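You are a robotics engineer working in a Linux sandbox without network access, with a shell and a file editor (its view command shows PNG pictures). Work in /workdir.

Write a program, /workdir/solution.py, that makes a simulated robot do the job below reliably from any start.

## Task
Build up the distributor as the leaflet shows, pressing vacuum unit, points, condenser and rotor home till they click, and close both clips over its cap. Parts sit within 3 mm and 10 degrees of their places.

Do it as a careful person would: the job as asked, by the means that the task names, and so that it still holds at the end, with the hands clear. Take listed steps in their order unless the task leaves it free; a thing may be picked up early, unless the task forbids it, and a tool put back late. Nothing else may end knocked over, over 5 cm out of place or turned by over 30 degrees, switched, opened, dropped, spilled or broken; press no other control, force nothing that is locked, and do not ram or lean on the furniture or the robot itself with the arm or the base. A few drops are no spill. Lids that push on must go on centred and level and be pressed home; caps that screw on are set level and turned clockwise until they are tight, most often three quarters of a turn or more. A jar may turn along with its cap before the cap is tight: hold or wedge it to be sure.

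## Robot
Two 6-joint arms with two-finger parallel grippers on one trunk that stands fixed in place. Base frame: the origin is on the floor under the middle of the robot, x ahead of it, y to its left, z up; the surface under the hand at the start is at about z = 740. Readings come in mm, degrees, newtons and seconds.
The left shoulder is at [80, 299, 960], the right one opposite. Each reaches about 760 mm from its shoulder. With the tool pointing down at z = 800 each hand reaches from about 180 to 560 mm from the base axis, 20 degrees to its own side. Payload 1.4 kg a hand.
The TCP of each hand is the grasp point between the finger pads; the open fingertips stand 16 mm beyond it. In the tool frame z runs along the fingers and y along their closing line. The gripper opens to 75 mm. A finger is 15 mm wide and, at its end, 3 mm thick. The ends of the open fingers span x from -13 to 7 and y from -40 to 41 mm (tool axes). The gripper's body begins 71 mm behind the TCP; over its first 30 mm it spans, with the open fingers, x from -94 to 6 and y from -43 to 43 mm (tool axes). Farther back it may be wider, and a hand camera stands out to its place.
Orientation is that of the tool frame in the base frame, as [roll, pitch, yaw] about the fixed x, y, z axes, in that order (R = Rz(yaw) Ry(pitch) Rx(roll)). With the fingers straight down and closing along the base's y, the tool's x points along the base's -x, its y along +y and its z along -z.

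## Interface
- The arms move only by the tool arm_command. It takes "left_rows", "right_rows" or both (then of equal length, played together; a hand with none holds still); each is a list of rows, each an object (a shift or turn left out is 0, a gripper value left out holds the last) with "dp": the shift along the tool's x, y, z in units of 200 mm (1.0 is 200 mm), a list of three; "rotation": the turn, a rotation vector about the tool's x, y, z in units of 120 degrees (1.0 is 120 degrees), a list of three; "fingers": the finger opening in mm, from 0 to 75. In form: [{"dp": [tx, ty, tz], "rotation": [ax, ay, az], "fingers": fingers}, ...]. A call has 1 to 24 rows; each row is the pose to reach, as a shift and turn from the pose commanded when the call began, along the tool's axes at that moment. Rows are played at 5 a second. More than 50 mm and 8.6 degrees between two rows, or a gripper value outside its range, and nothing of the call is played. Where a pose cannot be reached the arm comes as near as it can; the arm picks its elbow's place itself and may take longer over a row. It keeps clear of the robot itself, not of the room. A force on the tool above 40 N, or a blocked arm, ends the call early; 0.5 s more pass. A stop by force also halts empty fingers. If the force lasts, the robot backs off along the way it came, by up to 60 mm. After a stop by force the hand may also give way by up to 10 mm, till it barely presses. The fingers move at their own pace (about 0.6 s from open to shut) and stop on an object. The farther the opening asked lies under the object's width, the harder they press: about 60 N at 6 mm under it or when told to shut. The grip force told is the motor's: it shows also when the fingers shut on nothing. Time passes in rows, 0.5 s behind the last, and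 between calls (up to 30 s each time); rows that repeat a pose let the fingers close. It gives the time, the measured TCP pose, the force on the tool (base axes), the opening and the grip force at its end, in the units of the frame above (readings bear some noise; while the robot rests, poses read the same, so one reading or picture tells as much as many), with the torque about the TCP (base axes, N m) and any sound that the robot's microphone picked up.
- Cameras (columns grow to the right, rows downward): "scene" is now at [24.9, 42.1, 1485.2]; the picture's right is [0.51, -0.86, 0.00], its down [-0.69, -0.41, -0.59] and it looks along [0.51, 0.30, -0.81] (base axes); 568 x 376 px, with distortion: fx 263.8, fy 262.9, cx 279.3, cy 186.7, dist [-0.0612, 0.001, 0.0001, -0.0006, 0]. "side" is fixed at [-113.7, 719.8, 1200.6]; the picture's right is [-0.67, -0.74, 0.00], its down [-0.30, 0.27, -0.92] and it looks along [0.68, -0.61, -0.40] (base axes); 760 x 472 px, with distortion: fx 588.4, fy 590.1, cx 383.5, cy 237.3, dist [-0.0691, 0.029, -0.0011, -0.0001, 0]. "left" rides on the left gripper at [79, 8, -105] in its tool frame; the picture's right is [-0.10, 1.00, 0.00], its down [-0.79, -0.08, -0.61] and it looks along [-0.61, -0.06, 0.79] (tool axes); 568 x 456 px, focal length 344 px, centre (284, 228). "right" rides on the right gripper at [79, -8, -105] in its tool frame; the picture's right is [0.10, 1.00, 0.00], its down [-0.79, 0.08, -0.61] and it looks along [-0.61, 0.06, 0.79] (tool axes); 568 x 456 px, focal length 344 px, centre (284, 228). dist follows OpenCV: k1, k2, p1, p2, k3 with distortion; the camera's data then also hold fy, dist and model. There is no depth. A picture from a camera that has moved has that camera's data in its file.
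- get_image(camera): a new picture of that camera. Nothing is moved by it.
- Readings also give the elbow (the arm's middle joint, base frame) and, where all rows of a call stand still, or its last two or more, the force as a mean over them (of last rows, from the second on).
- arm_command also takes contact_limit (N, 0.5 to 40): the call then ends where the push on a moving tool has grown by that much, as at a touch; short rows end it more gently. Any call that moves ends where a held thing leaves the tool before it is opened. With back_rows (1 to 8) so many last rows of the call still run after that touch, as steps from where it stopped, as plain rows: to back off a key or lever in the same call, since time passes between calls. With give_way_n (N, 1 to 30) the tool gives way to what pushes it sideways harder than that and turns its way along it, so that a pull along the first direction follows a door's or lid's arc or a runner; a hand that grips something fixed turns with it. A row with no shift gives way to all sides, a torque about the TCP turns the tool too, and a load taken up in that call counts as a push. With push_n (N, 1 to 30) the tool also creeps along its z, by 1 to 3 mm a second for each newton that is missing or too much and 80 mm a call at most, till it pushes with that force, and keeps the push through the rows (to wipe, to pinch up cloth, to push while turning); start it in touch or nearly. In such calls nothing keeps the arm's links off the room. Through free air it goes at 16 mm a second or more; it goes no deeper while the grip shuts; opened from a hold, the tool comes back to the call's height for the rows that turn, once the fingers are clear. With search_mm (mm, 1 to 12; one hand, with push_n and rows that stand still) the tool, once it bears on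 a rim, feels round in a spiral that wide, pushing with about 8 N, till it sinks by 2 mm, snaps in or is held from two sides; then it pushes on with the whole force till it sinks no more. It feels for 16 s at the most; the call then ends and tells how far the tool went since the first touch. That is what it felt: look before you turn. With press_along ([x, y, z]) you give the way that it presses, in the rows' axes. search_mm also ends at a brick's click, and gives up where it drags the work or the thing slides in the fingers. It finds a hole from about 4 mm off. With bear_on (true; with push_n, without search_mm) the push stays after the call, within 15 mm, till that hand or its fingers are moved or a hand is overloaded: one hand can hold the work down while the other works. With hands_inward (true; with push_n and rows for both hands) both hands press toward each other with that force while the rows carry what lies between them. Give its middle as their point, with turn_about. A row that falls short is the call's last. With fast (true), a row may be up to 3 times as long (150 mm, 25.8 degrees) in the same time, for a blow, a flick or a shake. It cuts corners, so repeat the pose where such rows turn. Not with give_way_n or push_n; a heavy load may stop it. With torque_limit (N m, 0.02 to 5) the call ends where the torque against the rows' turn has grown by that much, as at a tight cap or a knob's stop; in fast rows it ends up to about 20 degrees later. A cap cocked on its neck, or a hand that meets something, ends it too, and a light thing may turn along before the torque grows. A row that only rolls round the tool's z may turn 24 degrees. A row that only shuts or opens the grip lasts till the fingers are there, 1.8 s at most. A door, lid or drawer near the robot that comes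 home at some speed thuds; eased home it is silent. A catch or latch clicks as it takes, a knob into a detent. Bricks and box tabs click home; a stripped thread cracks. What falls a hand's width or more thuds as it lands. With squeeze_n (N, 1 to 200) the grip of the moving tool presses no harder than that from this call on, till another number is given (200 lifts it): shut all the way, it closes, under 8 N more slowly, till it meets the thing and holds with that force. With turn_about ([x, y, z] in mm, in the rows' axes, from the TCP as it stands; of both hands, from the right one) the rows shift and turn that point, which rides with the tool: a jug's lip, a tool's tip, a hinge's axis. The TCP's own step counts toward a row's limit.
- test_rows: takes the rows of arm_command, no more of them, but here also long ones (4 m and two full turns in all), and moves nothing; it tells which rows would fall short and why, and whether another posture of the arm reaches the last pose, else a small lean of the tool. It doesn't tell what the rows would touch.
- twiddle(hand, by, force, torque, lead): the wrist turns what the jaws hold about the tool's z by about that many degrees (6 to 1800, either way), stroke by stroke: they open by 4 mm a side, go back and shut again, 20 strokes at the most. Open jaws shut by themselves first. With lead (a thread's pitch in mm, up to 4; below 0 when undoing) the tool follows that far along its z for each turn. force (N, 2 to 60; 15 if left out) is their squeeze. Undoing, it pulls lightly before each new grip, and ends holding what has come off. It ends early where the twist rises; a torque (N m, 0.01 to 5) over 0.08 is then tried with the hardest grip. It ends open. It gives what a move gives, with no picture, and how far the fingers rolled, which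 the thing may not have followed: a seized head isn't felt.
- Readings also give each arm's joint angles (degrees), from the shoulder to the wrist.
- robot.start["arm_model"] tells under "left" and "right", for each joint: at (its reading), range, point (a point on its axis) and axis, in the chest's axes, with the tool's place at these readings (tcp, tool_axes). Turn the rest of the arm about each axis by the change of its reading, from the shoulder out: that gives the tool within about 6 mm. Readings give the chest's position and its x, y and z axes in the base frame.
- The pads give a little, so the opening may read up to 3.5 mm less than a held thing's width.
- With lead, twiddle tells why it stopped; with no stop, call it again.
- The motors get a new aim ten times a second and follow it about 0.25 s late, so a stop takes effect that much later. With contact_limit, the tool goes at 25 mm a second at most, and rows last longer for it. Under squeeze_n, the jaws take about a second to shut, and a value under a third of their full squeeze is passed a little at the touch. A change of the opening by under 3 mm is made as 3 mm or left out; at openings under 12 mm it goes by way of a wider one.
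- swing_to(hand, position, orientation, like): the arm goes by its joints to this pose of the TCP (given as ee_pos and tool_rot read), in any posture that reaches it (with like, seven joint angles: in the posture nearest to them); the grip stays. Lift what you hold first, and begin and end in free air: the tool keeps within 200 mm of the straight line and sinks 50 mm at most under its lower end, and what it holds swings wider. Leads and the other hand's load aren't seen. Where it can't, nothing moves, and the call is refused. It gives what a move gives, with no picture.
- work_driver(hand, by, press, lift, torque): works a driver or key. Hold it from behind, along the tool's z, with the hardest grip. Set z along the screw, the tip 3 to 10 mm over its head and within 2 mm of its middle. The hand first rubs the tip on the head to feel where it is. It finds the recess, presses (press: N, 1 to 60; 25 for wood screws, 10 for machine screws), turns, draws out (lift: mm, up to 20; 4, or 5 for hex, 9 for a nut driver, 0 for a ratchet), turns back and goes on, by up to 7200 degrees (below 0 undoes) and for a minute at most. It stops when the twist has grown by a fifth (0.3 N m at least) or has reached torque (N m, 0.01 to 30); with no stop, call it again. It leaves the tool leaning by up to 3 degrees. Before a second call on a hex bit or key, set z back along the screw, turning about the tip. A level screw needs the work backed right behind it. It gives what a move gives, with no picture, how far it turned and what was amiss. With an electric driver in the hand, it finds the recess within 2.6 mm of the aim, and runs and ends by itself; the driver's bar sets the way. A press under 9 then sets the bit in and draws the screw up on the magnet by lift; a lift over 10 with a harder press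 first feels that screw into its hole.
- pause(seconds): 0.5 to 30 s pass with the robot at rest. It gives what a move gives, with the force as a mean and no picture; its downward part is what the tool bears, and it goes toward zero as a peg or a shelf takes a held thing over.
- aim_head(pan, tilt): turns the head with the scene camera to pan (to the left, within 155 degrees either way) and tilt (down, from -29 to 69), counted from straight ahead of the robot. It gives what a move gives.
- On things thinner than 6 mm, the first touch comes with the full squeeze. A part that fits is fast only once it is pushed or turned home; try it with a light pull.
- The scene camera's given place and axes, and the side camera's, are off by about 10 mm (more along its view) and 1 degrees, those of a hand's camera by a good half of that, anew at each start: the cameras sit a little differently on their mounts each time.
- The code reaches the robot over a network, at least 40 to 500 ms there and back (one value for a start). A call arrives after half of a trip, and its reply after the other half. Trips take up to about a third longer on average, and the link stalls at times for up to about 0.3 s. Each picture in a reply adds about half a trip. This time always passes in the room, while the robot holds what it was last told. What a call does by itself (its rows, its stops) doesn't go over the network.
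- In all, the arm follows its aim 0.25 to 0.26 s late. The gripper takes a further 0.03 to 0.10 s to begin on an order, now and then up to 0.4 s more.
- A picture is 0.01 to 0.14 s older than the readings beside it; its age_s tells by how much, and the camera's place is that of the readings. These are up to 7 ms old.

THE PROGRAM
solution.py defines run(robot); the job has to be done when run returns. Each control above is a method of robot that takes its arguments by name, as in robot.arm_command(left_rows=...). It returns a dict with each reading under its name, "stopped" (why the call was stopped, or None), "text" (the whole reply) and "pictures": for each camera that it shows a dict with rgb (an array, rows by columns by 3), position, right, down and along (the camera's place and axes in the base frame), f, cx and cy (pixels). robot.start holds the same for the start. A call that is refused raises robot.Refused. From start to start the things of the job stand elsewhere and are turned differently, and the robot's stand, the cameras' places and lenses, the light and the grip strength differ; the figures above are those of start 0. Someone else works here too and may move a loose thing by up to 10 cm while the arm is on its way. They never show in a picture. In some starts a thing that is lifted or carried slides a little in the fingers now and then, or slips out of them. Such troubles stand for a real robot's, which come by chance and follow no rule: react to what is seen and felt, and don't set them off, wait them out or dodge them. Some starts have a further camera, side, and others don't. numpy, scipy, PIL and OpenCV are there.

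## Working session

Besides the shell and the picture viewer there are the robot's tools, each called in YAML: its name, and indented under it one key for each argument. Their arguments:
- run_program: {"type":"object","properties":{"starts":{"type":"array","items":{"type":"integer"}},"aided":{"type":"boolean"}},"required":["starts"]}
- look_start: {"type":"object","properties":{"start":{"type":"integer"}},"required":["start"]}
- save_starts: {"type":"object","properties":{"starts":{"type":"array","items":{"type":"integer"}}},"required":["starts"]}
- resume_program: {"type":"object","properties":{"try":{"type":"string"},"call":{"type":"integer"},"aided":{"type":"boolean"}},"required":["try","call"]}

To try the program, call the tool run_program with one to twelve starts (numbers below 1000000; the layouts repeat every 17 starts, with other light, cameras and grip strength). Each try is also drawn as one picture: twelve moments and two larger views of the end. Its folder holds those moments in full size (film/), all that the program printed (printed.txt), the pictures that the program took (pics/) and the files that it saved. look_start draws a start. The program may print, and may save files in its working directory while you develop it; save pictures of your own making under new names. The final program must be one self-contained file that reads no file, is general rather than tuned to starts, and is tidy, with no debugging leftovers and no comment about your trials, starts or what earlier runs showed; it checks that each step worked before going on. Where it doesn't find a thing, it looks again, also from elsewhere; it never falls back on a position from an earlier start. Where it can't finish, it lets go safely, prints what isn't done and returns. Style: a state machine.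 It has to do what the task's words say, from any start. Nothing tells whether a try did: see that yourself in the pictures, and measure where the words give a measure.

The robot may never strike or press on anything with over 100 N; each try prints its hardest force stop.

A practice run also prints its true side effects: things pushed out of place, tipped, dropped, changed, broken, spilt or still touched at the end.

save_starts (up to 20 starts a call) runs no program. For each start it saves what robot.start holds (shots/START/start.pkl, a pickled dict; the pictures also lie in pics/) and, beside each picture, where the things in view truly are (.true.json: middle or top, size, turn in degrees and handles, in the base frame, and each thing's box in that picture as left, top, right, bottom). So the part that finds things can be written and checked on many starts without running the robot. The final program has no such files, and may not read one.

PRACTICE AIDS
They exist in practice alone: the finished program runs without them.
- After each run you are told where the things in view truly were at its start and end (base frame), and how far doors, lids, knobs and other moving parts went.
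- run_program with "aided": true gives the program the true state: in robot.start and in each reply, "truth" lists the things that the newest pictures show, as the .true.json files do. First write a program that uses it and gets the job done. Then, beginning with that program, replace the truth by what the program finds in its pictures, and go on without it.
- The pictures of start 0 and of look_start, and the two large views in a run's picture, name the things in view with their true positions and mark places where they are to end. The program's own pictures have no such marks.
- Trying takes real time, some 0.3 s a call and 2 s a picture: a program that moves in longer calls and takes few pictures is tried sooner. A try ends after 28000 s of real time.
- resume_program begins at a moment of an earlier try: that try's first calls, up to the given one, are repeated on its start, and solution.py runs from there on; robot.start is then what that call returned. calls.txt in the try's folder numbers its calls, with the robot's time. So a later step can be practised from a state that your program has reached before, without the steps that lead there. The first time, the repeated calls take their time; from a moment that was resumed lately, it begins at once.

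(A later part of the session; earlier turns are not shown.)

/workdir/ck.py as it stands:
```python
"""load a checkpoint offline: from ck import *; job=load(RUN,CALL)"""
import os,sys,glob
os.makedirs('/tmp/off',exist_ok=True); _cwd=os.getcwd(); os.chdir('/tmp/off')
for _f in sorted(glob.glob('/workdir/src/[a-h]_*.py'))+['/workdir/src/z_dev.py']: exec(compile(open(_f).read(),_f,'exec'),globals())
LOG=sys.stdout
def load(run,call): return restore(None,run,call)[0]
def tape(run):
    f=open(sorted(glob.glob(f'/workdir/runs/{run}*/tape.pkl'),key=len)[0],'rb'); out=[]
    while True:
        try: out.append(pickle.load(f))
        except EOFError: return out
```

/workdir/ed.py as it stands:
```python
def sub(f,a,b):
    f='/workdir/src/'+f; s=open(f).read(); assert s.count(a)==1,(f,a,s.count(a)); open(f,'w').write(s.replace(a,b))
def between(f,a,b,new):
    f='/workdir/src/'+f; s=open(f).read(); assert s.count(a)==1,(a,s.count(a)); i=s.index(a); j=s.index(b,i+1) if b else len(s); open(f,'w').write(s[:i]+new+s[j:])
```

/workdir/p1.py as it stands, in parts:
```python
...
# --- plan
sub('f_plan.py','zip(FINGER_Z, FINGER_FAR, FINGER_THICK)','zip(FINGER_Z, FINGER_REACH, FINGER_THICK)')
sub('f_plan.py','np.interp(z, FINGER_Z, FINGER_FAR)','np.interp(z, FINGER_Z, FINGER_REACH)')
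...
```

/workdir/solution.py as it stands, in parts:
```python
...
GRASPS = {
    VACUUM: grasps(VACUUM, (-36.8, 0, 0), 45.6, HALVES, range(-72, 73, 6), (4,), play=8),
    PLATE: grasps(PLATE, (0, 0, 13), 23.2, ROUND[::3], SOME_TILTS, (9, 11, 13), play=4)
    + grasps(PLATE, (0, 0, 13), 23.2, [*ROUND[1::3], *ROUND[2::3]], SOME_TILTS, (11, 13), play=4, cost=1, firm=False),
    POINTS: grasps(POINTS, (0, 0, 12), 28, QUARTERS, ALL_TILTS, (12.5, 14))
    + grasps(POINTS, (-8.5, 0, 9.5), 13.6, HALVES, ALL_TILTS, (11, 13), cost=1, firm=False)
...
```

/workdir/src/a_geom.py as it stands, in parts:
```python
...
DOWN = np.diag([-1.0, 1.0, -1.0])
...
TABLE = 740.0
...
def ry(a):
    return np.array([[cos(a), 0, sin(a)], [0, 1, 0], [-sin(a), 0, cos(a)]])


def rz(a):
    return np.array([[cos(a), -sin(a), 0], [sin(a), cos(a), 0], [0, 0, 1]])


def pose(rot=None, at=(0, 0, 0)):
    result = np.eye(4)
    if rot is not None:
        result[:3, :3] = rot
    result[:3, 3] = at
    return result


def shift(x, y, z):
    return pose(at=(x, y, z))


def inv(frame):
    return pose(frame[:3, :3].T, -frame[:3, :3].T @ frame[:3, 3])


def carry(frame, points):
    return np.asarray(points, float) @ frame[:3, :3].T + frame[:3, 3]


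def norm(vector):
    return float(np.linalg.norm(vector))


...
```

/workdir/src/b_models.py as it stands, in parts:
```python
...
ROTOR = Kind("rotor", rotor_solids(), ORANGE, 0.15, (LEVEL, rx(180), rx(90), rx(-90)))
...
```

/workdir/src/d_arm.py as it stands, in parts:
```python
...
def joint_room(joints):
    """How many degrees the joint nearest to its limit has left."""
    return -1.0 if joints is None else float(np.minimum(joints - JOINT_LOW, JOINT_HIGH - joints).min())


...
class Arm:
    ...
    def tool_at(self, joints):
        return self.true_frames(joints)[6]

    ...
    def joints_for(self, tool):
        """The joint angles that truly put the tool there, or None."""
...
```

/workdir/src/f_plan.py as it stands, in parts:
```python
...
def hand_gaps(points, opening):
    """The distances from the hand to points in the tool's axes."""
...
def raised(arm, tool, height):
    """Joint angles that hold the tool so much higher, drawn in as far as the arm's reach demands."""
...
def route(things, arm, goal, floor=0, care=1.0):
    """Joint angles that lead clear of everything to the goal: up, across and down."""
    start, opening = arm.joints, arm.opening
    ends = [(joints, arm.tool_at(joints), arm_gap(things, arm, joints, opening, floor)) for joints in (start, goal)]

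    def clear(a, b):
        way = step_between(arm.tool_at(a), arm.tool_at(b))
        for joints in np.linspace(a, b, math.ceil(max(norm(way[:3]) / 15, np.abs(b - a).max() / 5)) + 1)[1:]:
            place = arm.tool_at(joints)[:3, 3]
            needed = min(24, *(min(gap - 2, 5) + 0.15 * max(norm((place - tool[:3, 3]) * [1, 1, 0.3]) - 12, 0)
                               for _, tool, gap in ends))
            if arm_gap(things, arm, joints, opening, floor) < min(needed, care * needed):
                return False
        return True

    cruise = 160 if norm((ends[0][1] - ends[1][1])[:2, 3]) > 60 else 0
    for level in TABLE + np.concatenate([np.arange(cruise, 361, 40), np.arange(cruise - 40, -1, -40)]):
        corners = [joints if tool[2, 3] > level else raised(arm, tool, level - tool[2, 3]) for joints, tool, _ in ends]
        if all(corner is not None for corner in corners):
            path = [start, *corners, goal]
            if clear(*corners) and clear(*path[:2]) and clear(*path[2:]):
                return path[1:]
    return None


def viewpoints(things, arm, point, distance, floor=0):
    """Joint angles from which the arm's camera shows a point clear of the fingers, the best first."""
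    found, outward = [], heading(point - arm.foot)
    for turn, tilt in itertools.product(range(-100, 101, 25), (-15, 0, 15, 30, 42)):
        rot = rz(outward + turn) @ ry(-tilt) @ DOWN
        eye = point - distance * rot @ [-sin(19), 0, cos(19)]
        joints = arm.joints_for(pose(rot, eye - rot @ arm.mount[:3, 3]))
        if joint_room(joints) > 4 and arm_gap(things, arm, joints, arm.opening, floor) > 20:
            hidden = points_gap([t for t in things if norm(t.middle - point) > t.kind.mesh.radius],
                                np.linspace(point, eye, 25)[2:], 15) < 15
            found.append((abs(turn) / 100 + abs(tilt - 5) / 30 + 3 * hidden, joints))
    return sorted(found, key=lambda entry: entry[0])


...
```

```bash
cd /workdir; cat src/a_geom.py src/b_models.py
```

```text
import contextlib
import itertools
import math

import cv2
import numpy as np
from scipy.spatial import cKDTree
from scipy.spatial.transform import Rotation

# ----------------------------------------------------------------------------------------------
# Poses: 4 x 4 matrices, millimetres and degrees
# ----------------------------------------------------------------------------------------------

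UP = np.array([0.0, 0.0, 1.0])
DOWN = np.diag([-1.0, 1.0, -1.0])
DEG = math.pi / 180
TABLE = 740.0


def sin(angle):
    return math.sin(angle * DEG)


def cos(angle):
    return math.cos(angle * DEG)


def rx(a):
    return np.array([[1, 0, 0], [0, cos(a), -sin(a)], [0, sin(a), cos(a)]])


def ry(a):
    return np.array([[cos(a), 0, sin(a)], [0, 1, 0], [-sin(a), 0, cos(a)]])


def rz(a):
    return np.array([[cos(a), -sin(a), 0], [sin(a), cos(a), 0], [0, 0, 1]])


def pose(rot=None, at=(0, 0, 0)):
    result = np.eye(4)
    if rot is not None:
        result[:3, :3] = rot
    result[:3, 3] = at
    return result


def shift(x, y, z):
    return pose(at=(x, y, z))


def inv(frame):
    return pose(frame[:3, :3].T, -frame[:3, :3].T @ frame[:3, 3])


def carry(frame, points):
    return np.asarray(points, float) @ frame[:3, :3].T + frame[:3, 3]


def norm(vector):
    return float(np.linalg.norm(vector))


def unit(vector):
    return np.asarray(vector, float) / max(norm(vector), 1e-12)


def rotvec(rot):
    return cv2.Rodrigues(np.ascontiguousarray(rot[:3, :3]))[0].ravel() / DEG


def rotmat(vector):
    return cv2.Rodrigues(np.asarray(vector, float) * DEG)[0]


def step_pose(step):
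    """The pose of six numbers: a shift and a rotation vector."""
    return pose(rotmat(step[3:]), step[:3])


def step_between(start, end):
    """The six numbers that lead from one pose to another, in the axes of the first."""
    delta = inv(start) @ end
    return np.concatenate([delta[:3, 3], rotvec(delta)])


def adjoint(frame):
    """Turns a step in the axes of a frame into the same step in the axes that the frame is given in."""
    rot = frame[:3, :3]
    return np.block([[rot, np.cross(frame[:3, 3], rot.T).T * DEG], [np.zeros((3, 3)), rot]])


def blend(start, end, share):
    return start @ step_pose(step_between(start, end) * share)


def heading(vector):
    return math.atan2(vector[1], vector[0]) / DEG


def angle_between(a, b):
    return math.acos(np.clip(unit(a) @ unit(b), -1, 1)) / DEG


def wrap(angle, period=360):
    return (angle + period / 2) % period - period / 2


# ----------------------------------------------------------------------------------------------
# Meshes
# ----------------------------------------------------------------------------------------------


class Mesh:
    """Triangles with a material each, and the edges that they share."""

    def __init__(self, *solids):
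        starts = np.cumsum([0] + [len(s[0]) for s in solids])
        self.points = np.vstack([s[0] for s in solids])
        faces = np.vstack([s[1] + start for s, start in zip(solids, starts)])
        material = np.concatenate([s[2] for s in solids])
        corners = self.points[faces]
        normals = np.cross(corners[:, 1] - corners[:, 0], corners[:, 2] - corners[:, 0])
        area = np.linalg.norm(normals, axis=1) / 2
        real = area > 1e-6
        self.faces, self.material, self.area = faces[real], material[real], area[real]
        self.normals = normals[real] / (2 * self.area[:, None])
        sharing = {}
        for index, face in enumerate(self.faces.tolist()):
            for a, b in zip(face, face[1:] + face[:1]):
                sharing.setdefault((min(a, b), max(a, b)), []).append(index)
        table = np.array([[*edge, *both] for edge, both in sharing.items() if len(both) == 2])
        bend = np.sum(self.normals[table[:, 2]] * self.normals[table[:, 3]], axis=1)
        sharp = (bend < cos(28)) | (self.material[table[:, 2]] != self.material[table[:, 3]])
        useful = sharp | (bend < 0.99999)
        self.edges, self.edge_faces, self.sharp = table[useful, :2], table[useful, 2:], sharp[useful]
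        self.low, self.high = self.points.min(axis=0), self.points.max(axis=0)
        self.middle = (self.low + self.high) / 2
        self.radius = float(np.linalg.norm(self.points - self.middle, axis=1).max())
        self.clouds = {}

    def cloud(self, pace):
        """Points all over the surface, about so far apart."""
        if pace not in self.clouds:
            random = np.random.default_rng(0)
            count = int(8 * self.area.sum() / pace ** 2)
            corners = self.points[self.faces[random.choice(len(self.area), count, p=self.area / self.area.sum())]]
            points = np.vstack([self.points, np.einsum("nk,nkj->nj", random.dirichlet([1, 1, 1], count), corners)])
            self.clouds[pace] = points[np.unique(np.floor(points / pace), axis=0, return_index=True)[1]]
        return self.clouds[pace]


def loft(rings, material, caps=True):
    """A skin over rings of points, each counter-clockwise as seen from the next."""
    count = len(rings[0])
    materials = material if isinstance(material, list) else [material] * (len(rings) - 1)
    here = np.arange(count)
    beside = (here + 1) % count
    faces, kinds = [], []
    for level, kind in enumerate(materials):
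        a, b = here + level * count, beside + level * count
        faces += [np.stack([a, b, b + count], 1), np.stack([a, b + count, a + count], 1)]
        kinds += [kind] * (2 * count)
    if caps:
        fan = np.stack([np.zeros(count - 2, int), here[1:-1], here[2:]], 1)
        faces += [fan[:, ::-1], fan + (len(rings) - 1) * count]
        kinds += [materials[0]] * (count - 2) + [materials[-1]] * (count - 2)
    return np.vstack(rings).astype(float), np.vstack(faces), np.array(kinds)


def lathe(profile, material, sides=20, caps=True):
    """A solid of revolution about z from (radius, height) pairs."""
    turn = np.arange(sides) * 2 * math.pi / sides
    return loft([np.stack([r * np.cos(turn), r * np.sin(turn), np.full(sides, z)], 1)
                 for r, z in profile], material, caps)


def rectangle(x0, x1, y0, y1, z):
    return np.array([[x0, y0, z], [x1, y0, z], [x1, y1, z], [x0, y1, z]], float)


def box(x0, x1, y0, y1, z0, z1, material):
    return loft([rectangle(x0, x1, y0, y1, z0), rectangle(x0, x1, y0, y1, z1)], material)


def placed(solid, rot=None, at=(0, 0, 0)):
    return carry(pose(rot, at), solid[0]), solid[1], solid[2]


def flatted(solid, low=-np.inf, high=np.inf):
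    """The solid with flats cut at two values of x."""
    points = solid[0].copy()
    points[:, 0] = np.clip(points[:, 0], low, high)
    return points, solid[1], solid[2]


def both_ways(*solids):
    """The solids and their copies after half a turn about z."""
    return [placed(solid, rz(turn)) for turn in (0, 180) for solid in solids]
# ----------------------------------------------------------------------------------------------
# The things of the job. The housing's origin is on the bench under its bowl; its vacuum socket
# opens toward -x and its clips stand at +y and -y.
# ----------------------------------------------------------------------------------------------

BENCH, ALLOY, BLUE, STEEL, DARK, BRASS, RED, ORANGE, MAROON, BLACK, BEECH, PAPER = range(12)

CLIP_PIVOT = (0, 56.2, 66)
CLIP_OPEN = 75
FINGER_Z = np.array([-71, -62, -50, -35, -20, -8, 2, 10, 16])
FINGER_FAR = np.array([-94, -92, -64.6, -48.8, -35.8, -24.9, -15.3, -8.2, -2.8])
FINGER_REACH = np.array([-96, -96, -91, -56.5, -38.3, -27.5, -17.6, -10.2, -5.6])
FINGER_NEAR = 7.8
FINGER_THICK = np.array([24, 24, 22.4, 16.7, 10.5, 7.2, 5, 3.8, 2.2])


def housing_solids():
    flat = np.radians(np.linspace(-35.7, 35.7, 9))
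    bowl = [(14, 58), (14, 68), (46.1, 68), (46.1, 84), (43, 84), (41.6, 82.6), (41.6, 74), (7.8, 74),
            (6.2, 72.4), (6.2, 44)]
    socket = [(10.8, 20), (10.8, 43.5), (6.2, 43.5), (6.1, 43.4), (6.1, 29.5)]
    return [box(-48, 48, -62, 62, 0, 7.6, BLUE), box(-21, 21, -23.4, 23.4, 7.6, 33, BLUE),
            lathe(bowl, [ALLOY] * 8 + [BLACK], 48), placed(lathe(socket, [ALLOY] * 3 + [BLACK]), ry(-90), (0, 0, 54)),
            loft([np.stack([41.6 * np.cos(flat), 41.6 * np.sin(flat), 0 * flat + z], 1) for z in (74, 81.4)], ALLOY),
            *both_ways(box(45.75, 49.7, -10.9, 10.9, 70, 82.4, ALLOY), box(7, 9, 44, 60, 60.4, 69.2, ALLOY),
                       box(-9, -7, 44, 60, 60.4, 69.2, ALLOY),
                       *[placed(lathe([(4.9, 7.6), (4.9, 8.6)], STEEL, 14), at=(35.6, y, 0)) for y in (-50.2, 50.2)])]


def clip_solids():
    return [box(-5.9, 5.9, -0.7, 0.7, 0, 34.6, STEEL), box(-5.9, 5.9, -6.4, 0, 32.4, 34.6, STEEL),
            placed(box(-5.9, 5.9, -0.7, 0.7, 0, 13, STEEL), rx(-40), (0, 0, 36))]


def vacuum_solids():
    profile = [(2.1, -62.6), (3.7, -57), (3, -57), (3, -49.6), (16.5, -48), (21.9, -43.8), (21.9, -38.4),
               (22.6, -38.4), (22.6, -35.3), (21.9, -35.3), (21.9, -29.3), (18.3, -26.4), (9.9, -24.9),
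               (9.9, -12.7), (5.9, -12.7), (5.9, 0)]
    return [placed(lathe(profile, [BRASS] * 14 + [STEEL], 28), ry(90))]


def plate_solids():
    def pocket(y, a, b):
        return loft([rectangle(-a - wall, a + wall, y - b - wall, y + b + wall, z)
                     for wall, z in ((1.1, 4), (1.1, 8.4), (0, 7.3), (0, 4))], STEEL, caps=False)

    return [flatted(lathe([(7.5, 0), (41, 0), (41, 4), (7.5, 4)], STEEL, 48, caps=False), high=33),
            lathe([(11.6, 4), (11.6, 18), (7.5, 18), (6.3, 16.5), (6.3, 0)], BRASS, 24, caps=False),
            pocket(25.5, 14.75, 7.75), pocket(-25.5, 12.7, 8.65),
            *[placed(lathe([(3, 4), (3, 5.1)], STEEL, 12), at=(x, 0, 0)) for x in (-32.1, 25.1)]]


def points_solids():
    def rod(radius, length, turn, at, material):
        return placed(lathe([(radius, 0), (radius, length)], material, 10), rz(turn) @ ry(90), at)

    return [box(-14, 14, -7, 7, 0, 3.2, STEEL), box(-13.9, -3.2, -6.7, 6.7, 3.2, 16.7, RED),
            box(11.1, 14, -6.9, 6.9, 3.2, 16.8, STEEL), box(-3.2, 11.1, 4, 6.9, 3.2, 15, STEEL),
            placed(lathe([(2.3, 16.7), (2.3, 17)], BRASS, 12), at=(-8.5, 0, 0)), rod(1.8, 4, 0, (7.1, 0, 13), STEEL),
            rod(1.4, 7, -5, (-3.2, -3, 13), ORANGE), rod(1.4, 5, 40, (3.3, -3.5, 13), ORANGE)]


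def condenser_solids():
    half = [(4.7, 12), (4.7, 11), (7.1, 11), (7.9, 10.2), (7.9, 3.85), (8.1, 3.85)]
    can = lathe([(r, -z) for r, z in half] + half[::-1], [BLACK] + [STEEL] * 3 + [BLUE] * 3 + [STEEL] * 3 + [BLACK])
    return [box(-12, 12, -8, 8, 0, 1.7, STEEL), placed(can, ry(90), (0, 0, 8.8)),
            box(-3.9, 3.9, -8.2, 8.2, 1.7, 7.5, STEEL)]


def shaft_solids():
    stem = [(5.9, 6.3), (5.9, 59), (9.75, 59), (9.75, 69), (35, 69), (35, 72), (12.6, 72), (12.6, 76.9),
            (5.8, 76.9), (5.8, 84.3), (4.6, 84.3), (4.6, 92.5), (3.2, 94)]
    return [flatted(lathe([(5.9, 0), (5.9, 6.3)], STEEL), -2.05, 2.05),
            lathe(stem, [STEEL] * 3 + [DARK] * 3 + [STEEL] * 6, 32),
            *both_ways(placed(lathe([(2.2, 72), (2.2, 81.7), (0.7, 83.3)], STEEL, 10), at=(0, 22, 0)),
                       placed(lathe([(1.65, 72), (1.65, 77)], STEEL, 8), at=(31.3, -10.7, 0)))]


def weight_solids():
    def section(inner, outer):
        return np.array([[*inner, 0], [*inner, 8.5], [*outer, 8.5], [*outer, 0]])

    nose = [section((22 - 7.65 * cos(a), -7.65 * sin(a)), (22 + 7.65 * cos(a), -7.65 * sin(a))) for a in (80, 60, 40, 20)]
    body = [section((14.3 * cos(a), 14.3 * sin(a)), (29.6 * cos(a), 29.6 * sin(a))) for a in np.linspace(0, 95, 13)]
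    return [loft(nose + body, DARK), placed(lathe([(2.7, -0.05), (2.7, 8.55)], BLACK, 12), at=(22, 0, 0))]


def rotor_solids():
    return [lathe([(12, 0), (12, 16.7)], ORANGE, 28), box(0, 27.6, -6.7, 6.7, 9.9, 16.7, ORANGE),
            box(-3.3, 30.5, -3.4, 3.4, 16.7, 17.9, BRASS)]


def cap_solids():
    def tower(radius, low, top):
        return lathe([(radius, low), (radius, top), (3.2, top), (3.2, top - 8)], [MAROON, MAROON, BLACK], 16)

    wall = [(50.5, 0), (50.5, 6.2), (47.6, 10.7), (44.2, 64.5), (39, 67.7), (22, 70), (8, 72)]
    return [lathe(wall, MAROON, 48), tower(8.6, 70, 99.7),
            *[placed(tower(6, 64.5, 81.6), at=rz(60 * k) @ [33, 0, 0]) for k in range(6)]]


def lug_solids():
    return both_ways(box(-7.8, 7.8, 44, 53, 13.3, 21, MAROON))


def block_solids():
    return [box(-22, 22, -22, 22, 0, 40, BEECH), lathe([(7, 35), (7, 40.05)], BLACK, 16)]


def leaflet_solids():
    return [placed(box(0, 2, -210, 210, 0, 297, PAPER), ry(27))]


def hand_mesh(opening):
    inner = opening / 2 + np.array([2, 2, 1.5, 1, 0.5, 0, 0, 0, 0])
    back = opening / 2 + np.array([2, 2, 3, 2.3, 1.5, 0.7, 0, 0, 0])
    edge = [8, 8, 8, 7, 6, 5, 4, 3, 1.5]
    rings = [np.array([[FINGER_FAR[k], back[k], z], [6.4, inner[k], z], [FINGER_NEAR, inner[k] + FINGER_THICK[k], z],
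                       [FINGER_FAR[k], back[k] + edge[k], z]]) for k, z in enumerate(FINGER_Z)]
    return Mesh(loft(rings, BLACK), loft([ring[::-1] * [1, -1, 1] for ring in rings], BLACK),
                box(-94, 8, -70, 70, -90, -64, BLACK))


class Kind:
    """A kind of thing: its shape and the ways in which it can lie on the bench."""

    def __init__(self, name, solids, key, weight=0.0, rests=(np.eye(3),), period=360, lookalike=360, axis=None):
        self.name, self.mesh, self.key, self.weight = name, Mesh(*solids), key, weight
        self.period, self.lookalike, self.axis = period, lookalike, axis
        self.rests = [self.resting(rot) for rot in rests]
        self.cloud = self.mesh.cloud(1.2 + self.mesh.radius / 32)
        self.tree = cKDTree(self.cloud)

    def resting(self, rot):
        """The pose with this turn that has the thing's middle over the origin and its foot at z = 0."""
        x, y, _ = rot @ self.mesh.middle
        return pose(rot, (-x, -y, -(self.mesh.points @ rot[2]).min()))

    def lying_near(self, frame):
        """The pose of rest on the bench that is nearest to a frame."""
        rot = frame[:3, :3]
        if self.axis is None:
            up = max((rot @ rest[2, :3] for rest in self.rests), key=lambda up: up[2])
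            rot = rotmat(unit(np.cross(up, UP)) * angle_between(up, UP)) @ rot
        elif self is VACUUM:
            rot = rz(heading(rot[:, 0])) @ ry(angle_between(rot[:, 0], UP) - 90)
        return shift(*carry(frame, self.mesh.middle)[:2], TABLE) @ self.resting(rot)


LEVEL = np.eye(3)
HOUSING = Kind("housing", housing_solids(), BLUE)
CLIP = Kind("clip", clip_solids(), STEEL)
LEAFLET = Kind("leaflet", leaflet_solids(), PAPER)
BLOCK = Kind("block", block_solids(), BEECH, period=90)
VACUUM = Kind("vacuum unit", vacuum_solids(), BRASS, 0.6, (LEVEL, ry(28), ry(-46)), axis=(1, 0, 0))
PLATE = Kind("plate", plate_solids(), STEEL, 1.8, lookalike=20)
POINTS = Kind("points", points_solids(), RED, 0.2, (rx(90), rx(-90), LEVEL, rx(180), ry(90), ry(-90)))
CONDENSER = Kind("condenser", condenser_solids(), STEEL, 0.2, (LEVEL, rx(90)), period=180)
SHAFT = Kind("shaft", shaft_solids(), DARK, 1.8, (ry(65), LEVEL, ry(20), ry(40), ry(145)), period=180, lookalike=30,
             axis=(0, 0, 1))
WEIGHT = Kind("weight", weight_solids(), DARK, 0.4, (LEVEL, rx(180)))
ROTOR = Kind("rotor", rotor_solids(), ORANGE, 0.15, (LEVEL, rx(180), rx(90), rx(-90)))
CAP = Kind("cap", cap_solids() + lug_solids(), MAROON, 1.5, period=180, lookalike=20)
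BARE_CAP, LUGS = Mesh(*cap_solids()), Mesh(*lug_solids())
```

```bash
cd /workdir; cat src/z_dev.py sim.py; OMP_NUM_THREADS=1 python3 t46.py 041_start31 410 ROTOR
```

```text
# ---------------------------------------------------------------- development only
import pickle, sys, os, time, collections
np.set_printoptions(precision=2, suppress=True, linewidth=200)
LOG = open('log.txt', 'w', buffering=1)
DEV = dict(calls=0, pics=0, truth={}, t=0.0)
def note(*a): print(f"[{DEV['calls']} t{DEV['t']:.0f} p{DEV['pics']}]", *[np.round(x, 2) if isinstance(x, (float, np.ndarray)) else x for x in a], file=LOG)
class Tap:
    def __init__(s, robot): s.r = robot; s.start = robot.start; s.Refused = robot.Refused; s.f = open('tape.pkl', 'wb'); pickle.dump(('start', {}, dict(robot.start)), s.f)
    def __getattr__(s, name):
        def f(**k):
            r = getattr(s.r, name)(**k); DEV['calls'] += 1; DEV['t'] = r.get('t', DEV['t']); DEV['pics'] += name == 'get_image'
            pickle.dump((name, k, {a: b for a, b in r.items() if a != 'pictures' or name == 'get_image'}), s.f); s.f.flush()
            if 'truth' in r: DEV['truth'] = r['truth']
            if name == 'get_image': DEV['rgb'] = r['pictures'][k['camera']]['rgb']
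            if name != 'get_image':
                extra = [l for l in r['text'].split('\n') if not l.startswith(('left', 'right', 't:', 'chest', 'head'))]
                if r['stopped'] or r.get('heard') or 'out of reach' in r['text']: note('TEXT', r['stopped'], r.get('heard'), [l for l in extra if 'reach' in l], [l for l in r['text'].split('\n') if 'out of reach' in l])
            return r
        return f
_pinit = Picture.__init__
def pinit(s, d): _pinit(s, d); s.raw = d['rgb']; s.no = DEV['pics']; s.call = DEV['calls']
Picture.__init__ = pinit
os.makedirs('fits', exist_ok=True); FITS = open('fits.pkl', 'wb')
def shot(fit, label, size=220):
    pic = fit.picture; u = pic.project(carry(fit.frame, fit.mesh.points)); c = (u.min(0) + u.max(0)) / 2; h = (u.max(0) - u.min(0)).max() / 2 * 1.3 + 8; z = size / (2 * h)
    M = np.array([[-z, 0, size / 2 + z * c[0]], [0, -z, size / 2 + z * c[1]]]); im = cv2.warpAffine(np.ascontiguousarray(pic.raw[:, :, ::-1]), M, (size, size), flags=cv2.INTER_CUBIC)
    for p in fit.outline().pixels[::1 if z > 1.5 else 2]: cv2.circle(im, tuple(np.round((M @ [*p, 1]) * 8).astype(int)), 3, (0, 0, 255), -1, cv2.LINE_AA, 3)
    for k, t in enumerate((f'p{pic.no} {label}', f'{fit.support:.2f} {fit.colour:.2f} {fit.shown:.2f}')):
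        cv2.putText(im, t, (2, 12 + 13 * k), 0, .42, (0, 0, 0), 3); cv2.putText(im, t, (2, 12 + 13 * k), 0, .42, (0, 255, 255), 1)
    nm = lambda m: next((k.name for k in KINDS.values() if k.mesh is m), None) or float(m.points[1, 1] * 2 - 4)
    pickle.dump(dict(pic=pic.no, call=pic.call, kind=nm(fit.mesh), frame=fit.frame, others=[(nm(m), f) for m, f in fit.others], label=label, support=fit.support, colour=fit.colour, shown=fit.shown), FITS); FITS.flush()
    DEV['n'] = DEV.get('n', 0) + 1; cv2.imwrite(f"fits/{DEV['n']:03d}_p{pic.no:03d}_{label.replace(' ', '_')}.png", im)
_record = World.record
def record(s, view, thing, fit):
    before = step_between(inv(view.camera) @ thing.frame, fit.frame); _record(s, view, thing, fit); shot(fit, thing.kind.name[:6])
    note('  saw', view.arm.name[0], thing.kind.name, f'{fit.support:.2f} {fit.colour:.2f} {fit.shown:.2f}', 'at', thing.middle, 'miss', before, 'noise', view.noise, view.arm.slack[0])
World.record = record

def noted(s, view, fit):
    shot(fit, 'held'); L = view.arm.load; F = view.arm.mount @ fit.frame
    note('  held', L.kind.name, f'{fit.support:.2f} {fit.colour:.2f} {fit.shown:.2f}', 'vs prior', step_between(np.eye(4), F @ inv(L.prior)), 'open', view.arm.opening)
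World.noted = noted
def truth_of(kind):
    KN = {WEIGHT: 'advance weight', PLATE: 'breaker plate', POINTS: 'breaker points', CONDENSER: 'condenser', CAP: 'distributor cap', SHAFT: 'distributor shaft', ROTOR: 'rotor', VACUUM: 'vacuum unit', CLIP: 'spring clip'}
    T = DEV['truth']; T = T.get('things', []) if isinstance(T, dict) else T
    return [(t['centre'], t.get('yaw'), t.get('tilt')) for t in T if KN[kind] in t['name']]
def miss_of(s): a = s.move.arm; return s.base_frame(s.seat)[:3, :3].T @ (a.tool @ a.load.frame - s.goal)[:3, 3]
_sight = Job.sight
def sight(s):
    _sight(s); a = s.move.arm
    note('  SIGHT miss', miss_of(s), 'rot', step_between(s.goal, a.tool @ a.load.frame)[3:].round(1), 'F', a.force, 'truth', truth_of(s.seat.kind))
Job.sight = sight
_bear = Arm.bear
def bear(s, stages, point):
    try: _bear(s, stages, point)
    finally: note('  push', round(norm(stages[0][1])), 'miss', (s.tool - s.tool_at(stages[0][0]) @ s.tweak)[:3, 3].round(1), 'F', s.force, 'clicks', s.link.clicks)
Arm.bear = bear
_wiggle = Job.wiggle
def wiggle(s, *a):
    b = miss_of(s); _wiggle(s, *a); note('  wiggle', b.round(1), '->', miss_of(s).round(1), 'F', s.move.arm.force)
Job.wiggle = wiggle
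_glide = Arm.glide
def glide(s, goal, *a, **k):
    _glide(s, goal, *a, **k); note('    glide', (s.tool - goal)[:3, 3].round(1), 'lag', (s.aim - s.joints - s.burden()).round(1))
Arm.glide = glide
KINDS = {k.name: k for k in globals().values() if isinstance(k, Kind)}
def freeze(o, memo):
    import copy
    if id(o) in memo: return memo[id(o)]
    if isinstance(o, Kind): return ('@kind', o.name)
    if isinstance(o, (Tap, Picture, Mesh)): return None
    if isinstance(o, np.ndarray): return None if o.dtype == np.uint8 and o.size > 50000 else o
    if isinstance(o, collections.Counter): return ('@counter', dict(o))
    if isinstance(o, list): r = memo[id(o)] = []; r += [freeze(x, memo) for x in o]; return r
    if isinstance(o, tuple): return tuple(freeze(x, memo) for x in o)
    if isinstance(o, dict): return ('@dict', [(freeze(k, memo), freeze(v, memo)) for k, v in o.items()])
    if globals().get(type(o).__name__) is type(o):
        r = memo[id(o)] = {'@class': type(o).__name__}; r.update({k: freeze(v, memo) for k, v in vars(o).items() if k not in ('readings', 'robot')}); return r
    return o
def thaw(o, memo):
    if id(o) in memo: return memo[id(o)]
    if isinstance(o, list): r = memo[id(o)] = []; r += [thaw(x, memo) for x in o]; return r
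    if isinstance(o, tuple):
        if len(o) == 2 and isinstance(o[0], str) and o[0].startswith('@'):
            return KINDS[o[1]] if o[0] == '@kind' else collections.Counter(o[1]) if o[0] == '@counter' else {thaw(k, memo): thaw(v, memo) for k, v in o[1]}
        return tuple(thaw(x, memo) for x in o)
    if isinstance(o, dict):
        r = memo[id(o)] = object.__new__(globals()[o['@class']]); vars(r).update({k: thaw(v, memo) for k, v in o.items() if k != '@class'}); return r
    return o
os.makedirs('ck', exist_ok=True)
def checkpoint(job, state):
    rd = {k: v for k, v in job.link.readings.items() if k != 'pictures'}
    pickle.dump((freeze(job, {}), state.__name__, {k: DEV[k] for k in ('calls', 'pics')}, rd), open(f"ck/{DEV['calls']}.pkl", 'wb'))
def restore(robot, run, call):
    import glob
    frozen, name, dev, rd = pickle.load(open((glob.glob(f'/workdir/runs/{run}/ck/{call}.pkl') or glob.glob(f'/workdir/runs/{run}*/ck/{call}.pkl'))[0], 'rb')); DEV.update(dev)
    job = thaw(frozen, {}); job.link.robot = robot; job.link.readings = rd
    for k, v in vars(Job(type('R', (), dict(start=rd)))).items(): vars(job).setdefault(k, v)
    for a in job.arms:
        for k, v in vars(Arm(job.link, a.name)).items(): vars(a).setdefault(k, v)
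    if job.move: vars(job.move).setdefault('part', job.part); vars(job.move.grasp).setdefault('shifted', False); vars(job.move).setdefault('shoved', False)
    return job, getattr(job, {'approach': 'choose', 'close_clips': 'choose'}.get(name, name))
def describe(job, state):
    m = job.move; txt = ''
    if state.__name__ in ('approach', 'line_up', 'set_down') and m:
        tl = lambda F: round(angle_between((F @ m.grasp.tool)[:3, 2], -UP) * -np.sign((F @ m.grasp.tool)[2, 0]))
        txt = f"{job.part.kind.name} {m.arm.name} tilt {tl(job.part.frame)}/{tl(m.goal)} w{m.grasp.width} cost {m.cost:.1f} final {m.final} firm {m.grasp.firm} shoved {m.shoved} from {job.part.middle} to {m.goal[:3, 3]}"
    note('STATE', state.__name__, txt)

def gallery(job, n=5):
    """extra close views of the assembly"""
    used = []
    def worth(arm, joints):
        cam = arm.tool_at(joints) @ arm.mount; d = unit(cam[:3, 3] - point)
        return min([angle_between(d, u) for u in used] + [50]) / 8
    for k in range(n):
        point = carry(job.housing.frame, (-25 if job.step == 1 else 0, 0, 65 if job.step < 3 else 90))
        v = job.look_at(point, 175 if k % 2 == 0 else 210, None, worth) or job.look_at(point, 240, None, worth)
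        if v:
            used.append(unit(v.camera[:3, 3] - point))
            for t in [job.housing] + job.seated: job.world.track(v, t)

_track = World.track
def track(s, view, thing):
    ok = _track(s, view, thing)
    if not ok:
        fit = s.fit(view, thing)
        if fit and fit.slide().shown >= 0.12: fit.settle(); note('  NOT SEEN', thing.kind.name, f'{fit.support:.2f} {fit.colour:.2f} {fit.shown:.2f}'); shot(fit, 'not')
    return ok
World.track = track
from maps import *
def finished(job):
    w=job.world
    for t in job.loose: w.things.remove(t)
    for i,seat in enumerate(SEATS):
        if i!=4: t=Thing(seat.kind,job.base_frame(seat)@seat.frames[0]); w.things.append(t); job.seated.append(t)
    job.step=len(SEATS)
def clips(job):
    out=[]
    for side in (1,-1):
        try: a,rot=job.plan_clip(side)
        except Setback: out.append('clip NONE'); continue
        z=-rot[:,2]; way=job.clip_way(side,rot); J=a.joints_for(way[-1]); st=a.strain(-25*side*job.housing.frame[:3,1],carry(way[-1],FINGERTIP),J)
        sw=heading(z)-90; ln=angle_between(z,UP); roll=heading((inv(pose(rz(sw)@rx(-ln)))[:3,:3]@rot@DOWN)[:,0])
        out.append(f'clip{a.name[0].upper()} sw{sw:.0f} ln{ln:.0f} roll{roll:.0f} ramp{math.degrees(math.asin((FINGER_FACES@rot[2]).max())):.0f} strain{np.abs(st).max():.0f} room{joint_room(J+st):.0f}')
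    return out
if __name__=='__main__':
  only=sys.argv[1]=='clips'
  for s in map(int,sys.argv[1+only:]):
    job=survey_of(s); w=job.world; out=[]; T=time.time()
    if only: finished(job)
    while True:
        job.oriented=w.find(CAP)[0] if w.find(CAP) else None
        try: st=job.choose().__name__
        except Setback as e: out.append(f'FAIL {e}'); break
        if st=='close_clip': out+=clips(job) if only else []; break
        if st!='approach': out.append(st); break
        m=job.move; part=m.part
        tl=lambda F:f"{angle_between((F@m.grasp.tool)[:3,2],-UP)*np.sign((F@m.grasp.tool)[2,0]*-1):.0f}"
        room=things_gap(job.others(part),part.frame@m.grasp.tool,m.grasp.opening)
        out.append(f"{part.kind.name[:4]}:{m.arm.name[0].upper()}{tl(part.frame)}/{tl(m.goal)}"+('' if m.grasp in GRASPS[part.kind] else '*')+(f'r{room:.0f}' if room<6 else '')+(f'({m.cost:.0f})' if m.final else f'SHOVE{(inv(job.housing.frame)@m.goal-inv(job.housing.frame)@part.frame)[:2,3].round()}' if m.shoved else '>')+('' if raised(m.arm,job.grasp_pose(0),HOVER) is not None else 'NOHOVER'))
        w.things.remove(part); part=Thing(part.kind,m.goal if m.final else part.kind.lying_near(m.goal)); w.things.append(part)
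        if m.final:
            job.step+=1; job.tries=0
            if job.step!=5: job.seated.append(part)
        if job.tries>7: out.append('LOOP'); break
    print(s,f'{time.time()-T:.0f}s',' '.join(out),flush=True)
part in housing frame [ 10.94 100.03   9.16] -9.020577754622133 foot [-326.47 -281.37   -0.57] [-743.55  149.96    0.25]
  housing [ 0. -0. 42.]
  clip [-0. 79. 71.]
  clip [ -0. -79.  71.]
  block [  74. -159.   20.]
  cap [  57. -243.   49.]
  rotor [ 11. 100.   9.]
  leaflet [245. -16. 132.]
  vacuum unit [-62.   0.  54.]
  plate [-5.  0. 83.]
  points [-0. 26. 86.]
  condenser [ -1. -25.  87.]
  shaft [-0.  0. 81.]
  weight [-11.  14. 110.]
  right room 0.4 cost 2.7 w24 dir-17 tilt31 lean-0.12 turn-110 [ 23.  58.  80.  34. 120. -92.] {}
  right room -0.2 cost 1.2 w24 dir-29 tilt30 lean-0.00 turn-110 [ 23.  64.  69.  47. 120. -92.] {}
  right room 0.7 cost 4.3 w24 dir-6 tilt33 lean-0.24 turn-110 [ 23.  54.  89.  22. 120. -92.] {}
  right room 0.1 cost 2.3 w24 dir-10 tilt21 lean-0.12 turn-110 [ 20.  55.  82.  34. 109. -96.] {}
  right room 1.2 cost 5.9 w24 dir3 tilt36 lean-0.36 turn-110 [ 24.  51.  98.   9. 120. -92.] {}
  right room 0.4 cost 3.9 w24 dir5 tilt24 lean-0.24 turn-110 [ 20.  50.  92.  21. 109. -96.] {}
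  right room 1.6 cost 7.6 w24 dir10 tilt40 lean-0.47 turn-110 [ 24.  49. 105.  -3. 120. -92.] {}
  right room -0.4 cost 2.3 w24 dir-17 tilt31 lean-0.12 turn-110 [ 23.  59.  80.  34. 120. -92.] {}
```

```bash
cd /workdir; cat > t47.py <<'E'
from ck import *
import collections
print(collections.Counter(g.width for g in GRASPS[ROTOR]))
for tilt in (0,18,-18,36,-36):
  for depth in (9,10,12,13):
    middle=(9.2,0,11); width=42; play=6
    tool = pose(rz(90) @ ry(tilt) @ DOWN, middle) @ shift(-2, 0, -depth)
    points = carry(inv(tool), ROTOR.cloud)
    beside = points[np.abs(points[:, 1]) > width / 2 + 0.5]
    print(tilt,depth,hand_gaps(points, width + 2 * play).min().round(1), len(beside), hand_gaps(beside,width).min() if len(beside) else None, points[:,1].min(), points[:,1].max())
E
python3 t47.py; cat maps.py | head -50; ls runs | tail -20
```

```text
Counter({24: 181, 42: 160})
0 9 5.7 0 None -21.3 21.2
0 10 5.7 0 None -21.3 21.2
0 12 5.7 0 None -21.3 21.2
0 13 5.7 0 None -21.3 21.2
18 9 5.7 0 None -21.3 21.2
18 10 5.7 0 None -21.3 21.2
18 12 5.7 0 None -21.3 21.2
18 13 5.7 0 None -21.3 21.2
-18 9 5.7 0 None -21.3 21.2
-18 10 5.7 0 None -21.3 21.2
-18 12 5.7 0 None -21.3 21.2
-18 13 5.7 0 None -21.3 21.2
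36 9 5.7 0 None -21.3 21.2
36 10 5.7 0 None -21.3 21.2
36 12 5.7 0 None -21.3 21.2
36 13 5.7 0 None -21.3 21.2
-36 9 5.7 0 None -21.3 21.2
-36 10 5.7 0 None -21.3 21.2
-36 12 5.7 0 None -21.3 21.2
-36 13 5.7 0 None -21.3 21.2
from ck import *
import json
os.chdir('/workdir')
KN={'advance weight':WEIGHT,'breaker plate':PLATE,'breaker points':POINTS,'condenser':CONDENSER,'distributor cap':CAP,'distributor shaft':SHAFT,'rotor':ROTOR,'vacuum unit':VACUUM}
def layout(s):
    th={}
    for f in glob.glob(f'shots/{s}/pics/*.true.json'):
        for t in json.load(open(f))['things']: th[t['name'],tuple(t['centre'])]=t
    return list(th.values())
def survey_of(s):
    d=glob.glob(f'runs/03[56]_start{s}')[0]; call=os.listdir(d+'/ck'); call=max(int(c[:-4]) for c in call)
    return load(d[5:],call)
if __name__=='__main__':
  for s in range(17):
    job=survey_of(s); L=layout(s)
    l=[np.array(t['pivot']) for t in L if t['name']=='left spring clip'][0]; r=[np.array(t['pivot']) for t in L if t['name']=='right spring clip'][0]
    H=pose(rz(heading(l-r)-90),(*((l+r)/2)[:2],TABLE)); A=H@inv(job.housing.frame); out=[]
    for t in job.world.things:
        loc=carry(inv(job.housing.frame),t.middle)
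        if t.kind in KN.values():
            c=[x for x in L if KN.get(x['name']) is t.kind]
            e=min([norm((carry(A,t.middle)-x['centre'])[:2]) for x in c],default=-1)
            out.append(f"{t.kind.name[:4]}({loc[0]:.0f},{loc[1]:.0f}){e:.0f}")
        elif t.kind is BLOCK: out.append(f"blk({loc[0]:.0f},{loc[1]:.0f})")
        elif t.kind is LEAFLET:
            loc=inv(job.housing.frame)@t.frame; lf=[x for x in L if 'leaflet' in x['name']]
            out.append(f"leaf({loc[0,3]:.0f},{loc[1,3]:.0f},{heading(loc[:,0]):.0f})"+''.join(f"[{carry(inv(H),x['centre'])[:2].round()}]" for x in lf[:1]))
    print(s,'H err',(job.housing.frame-H)[:2,3].round(),round(heading(A[:,0]),1),' '.join(out))
037_start0
037_start1
037_start10
037_start2
037_start4
037_start6
038_start0
039_start1
040_start11
040_start12
040_start3
040_start9
041_start22
041_start24
041_start25
041_start26
041_start30
041_start31
041_start32
041_start33
```

```bash
cd /workdir; ls runs/041_start31/ck | sort -n | head -8 | tr '\n' ' '; export OMP_NUM_THREADS=1; python3 t46.py 041_start31 42 ROTOR | tail -9;  python3 t46.py 041_start31 42 ROTOR "[g for g in GRASPS[ROTOR] if g.width>30]" | tail -8; python3 t46.py 041_start31 410 ROTOR "[g for g in GRASPS[ROTOR] if g.width>30]" | tail -8; python3 sim.py 14
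```

```text
0.pkl 42.pkl 45.pkl 53.pkl 57.pkl 63.pkl 72.pkl 76.pkl   leaflet [245. -16. 132.]
  right room 7.7 cost 2.2 w42 dir81 tilt9 lean0.00 turn180 [  8.  64.  56.  51.  84. -38.] {}
  right room 8.9 cost 4.1 w42 dir-8 tilt7 lean-0.12 turn180 [ 12.  70.  44.  61.  95. -34.] {}
  right room 8.6 cost 4.8 w42 dir-9 tilt14 lean-0.24 turn180 [ 14.  66.  54.  52. 102. -33.] {}
  right room 8.8 cost 5.3 w42 dir-9 tilt14 lean-0.24 turn180 [ 14.  66.  55.  52. 102. -33.] {}
  right room 6.5 cost 3.7 w42 dir-8 tilt7 lean-0.12 turn180 [ 12.  71.  44.  60.  95. -34.] {}
  right room 6.4 cost 3.5 w42 dir44 tilt11 lean-0.12 turn180 [ 10.  59.  65.  43.  90. -36.] {}
  right room 5.3 cost 2.2 w42 dir81 tilt18 lean0.00 turn180 [  6.  55.  73.  36.  79. -38.] {'housing': array([ 5.3, 15.1, 43.7,  5.3])}
  right room 6.7 cost 4.7 w42 dir25 tilt17 lean-0.24 turn180 [ 13.  56.  73.  35.  97. -36.] {}
  right room 7.7 cost 2.2 w42 dir81 tilt9 lean0.00 turn180 [  8.  64.  56.  51.  84. -38.] {}
  right room 8.9 cost 4.1 w42 dir-8 tilt7 lean-0.12 turn180 [ 12.  70.  44.  61.  95. -34.] {}
  right room 8.6 cost 4.8 w42 dir-9 tilt14 lean-0.24 turn180 [ 14.  66.  54.  52. 102. -33.] {}
  right room 8.8 cost 5.3 w42 dir-9 tilt14 lean-0.24 turn180 [ 14.  66.  55.  52. 102. -33.] {}
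  right room 6.5 cost 3.7 w42 dir-8 tilt7 lean-0.12 turn180 [ 12.  71.  44.  60.  95. -34.] {}
  right room 6.4 cost 3.5 w42 dir44 tilt11 lean-0.12 turn180 [ 10.  59.  65.  43.  90. -36.] {}
  right room 5.3 cost 2.2 w42 dir81 tilt18 lean0.00 turn180 [  6.  55.  73.  36.  79. -38.] {'housing': array([ 5.3, 15.1, 43.7,  5.3])}
  right room 6.7 cost 4.7 w42 dir25 tilt17 lean-0.24 turn180 [ 13.  56.  73.  35.  97. -36.] {}
  right room -4.9 cost 5.3 w42 dir-9 tilt14 lean-0.24 turn180 [ 14.  66.  55.  52. 102. -32.] {'shaft': array([-1.2, 55. , 78.6, -1.2]), 'weight': array([-4.9, 61.1, 83.1, -4.9])}
  right room -5.2 cost 4.1 w42 dir-8 tilt7 lean-0.12 turn180 [ 12.  70.  44.  61.  95. -34.] {'shaft': array([-5.2, 55. , 76.5, -5.2]), 'weight': array([-4.9, 61.1, 80.8, -4.9])}
  right room -5.1 cost 4.8 w42 dir-9 tilt14 lean-0.24 turn180 [ 14.  66.  54.  52. 102. -33.] {'shaft': array([-1.3, 55. , 78.4, -1.3]), 'weight': array([-5.1, 61.1, 82.9, -5.1])}
  right room -7.9 cost 3.7 w42 dir-8 tilt7 lean-0.12 turn180 [ 12.  71.  44.  60.  95. -34.] {'shaft': array([-7.2, 55. , 75.9, -7.2]), 'weight': array([-7.9, 61.1, 80.5, -7.9])}
  right room -19.4 cost 3.5 w42 dir44 tilt11 lean-0.12 turn180 [ 10.  59.  66.  42.  91. -36.] {'plate': array([ 4.5, 38.6, 66.1,  4.5]), 'points': array([ 3.6, 42.4, 65.9,  3.6]), 'shaft': array([-19.1,  39.6,  59.7, -19.1]), 'weight': array([-19.4,  44.2,  63.2, -19.4])}
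  right room -19.7 cost 5.1 w42 dir25 tilt17 lean-0.24 turn180 [ 13.  56.  73.  35.  97. -35.] {'points': array([ 4.8, 43.1, 67.2,  4.8]), 'shaft': array([-16.8,  40.2,  62.3, -16.8]), 'weight': array([-19.7,  44.7,  65.9, -19.7])}
  right room -20.0 cost 4.7 w42 dir25 tilt17 lean-0.24 turn180 [ 13.  56.  73.  35.  97. -35.] {'points': array([ 4.5, 43.5, 67.5,  4.5]), 'shaft': array([-17.1,  40.6,  62.6, -17.1]), 'weight': array([-20. ,  45.1,  66.2, -20. ])}
  right room -22.0 cost 3.1 w42 dir44 tilt11 lean-0.12 turn180 [ 10.  59.  66.  42.  91. -36.] {'clip': array([ 3.7,  3.7, 27.1, 24.7]), 'plate': array([ 1.8, 38.4, 65.1,  1.8]), 'points': array([ 0.9, 42.4, 65.4,  0.9]), 'shaft': array([-20.6,  39.7,  59.3, -20.6]), 'weight': array([-22. ,  44.2,  63.1, -22. ])}
14 13s roto:R9/9> vacu:R25/24(2) plat:R40/40> plat:R-0/-0(0) poin:R-18/48> poin:R-0/-0(0) cond:R-0/-0(0) shaf:R-21/-20> shaf:R-45/20(4) shaf:R-0/0(0) weig:R10/10(1) weig:R-9/-9> weig:R-0/-0(1) roto:R0/-0(0) cap:R-0/0(0)
```

```bash
cd /workdir; cat > /tmp/e.py <<'E'
from ed import *
between('f_plan.py','    cruise = 160 if norm','def viewpoints','''    cruise = 160 if norm((ends[0][1] - ends[1][1])[:2, 3]) > 60 else 0
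    levels = TABLE + np.concatenate([np.arange(cruise, 361, 40), np.arange(cruise - 40, -1, -40)])
    for sidestep in [np.zeros(3)] + [45 * rz(course)[:, 0] for course in range(0, 360, 45)]:
        aside = arm.joints_for(shift(*sidestep) @ ends[0][1]) if sidestep.any() else start
        for level in levels if aside is start or joint_room(aside) > 1 and clear(start, aside) else []:
            corners = [joints if tool[2, 3] > level else raised(arm, arm.tool_at(joints), level - tool[2, 3])
                       for joints, (_, tool, _) in zip((aside, goal), ends)]
            if all(corner is not None for corner in corners):
                path = [aside, *corners, goal]
                if clear(*corners) and clear(*path[:2]) and clear(*path[2:]):
                    return path[aside is start:]
    return None


''')
sub('f_plan.py','to the goal: up, across and down."""','to the goal: aside if need be, up, across and down."""')
E
cat ed.py; python3 /tmp/e.py; sed -n '/^def route/,/^def viewpoints/p' src/f_plan.py
```

```text
def sub(f,a,b):
    f='/workdir/src/'+f; s=open(f).read(); assert s.count(a)==1,(f,a,s.count(a)); open(f,'w').write(s.replace(a,b))
def between(f,a,b,new):
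    f='/workdir/src/'+f; s=open(f).read(); assert s.count(a)==1,(a,s.count(a)); i=s.index(a); j=s.index(b,i+1) if b else len(s); open(f,'w').write(s[:i]+new+s[j:])
def route(things, arm, goal, floor=0, care=1.0):
    """Joint angles that lead clear of everything to the goal: aside if need be, up, across and down."""
    start, opening = arm.joints, arm.opening
    ends = [(joints, arm.tool_at(joints), arm_gap(things, arm, joints, opening, floor)) for joints in (start, goal)]

    def clear(a, b):
        way = step_between(arm.tool_at(a), arm.tool_at(b))
        for joints in np.linspace(a, b, math.ceil(max(norm(way[:3]) / 15, np.abs(b - a).max() / 5)) + 1)[1:]:
            place = arm.tool_at(joints)[:3, 3]
            needed = min(24, *(min(gap - 2, 5) + 0.15 * max(norm((place - tool[:3, 3]) * [1, 1, 0.3]) - 12, 0)
                               for _, tool, gap in ends))
            if arm_gap(things, arm, joints, opening, floor) < min(needed, care * needed):
                return False
        return True

    cruise = 160 if norm((ends[0][1] - ends[1][1])[:2, 3]) > 60 else 0
    levels = TABLE + np.concatenate([np.arange(cruise, 361, 40), np.arange(cruise - 40, -1, -40)])
    for sidestep in [np.zeros(3)] + [45 * rz(course)[:, 0] for course in range(0, 360, 45)]:
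        aside = arm.joints_for(shift(*sidestep) @ ends[0][1]) if sidestep.any() else start
        for level in levels if aside is start or joint_room(aside) > 1 and clear(start, aside) else []:
            corners = [joints if tool[2, 3] > level else raised(arm, arm.tool_at(joints), level - tool[2, 3])
                       for joints, (_, tool, _) in zip((aside, goal), ends)]
            if all(corner is not None for corner in corners):
                path = [aside, *corners, goal]
                if clear(*corners) and clear(*path[:2]) and clear(*path[2:]):
                    return path[aside is start:]
    return None


def viewpoints(things, arm, point, distance, floor=0):
```

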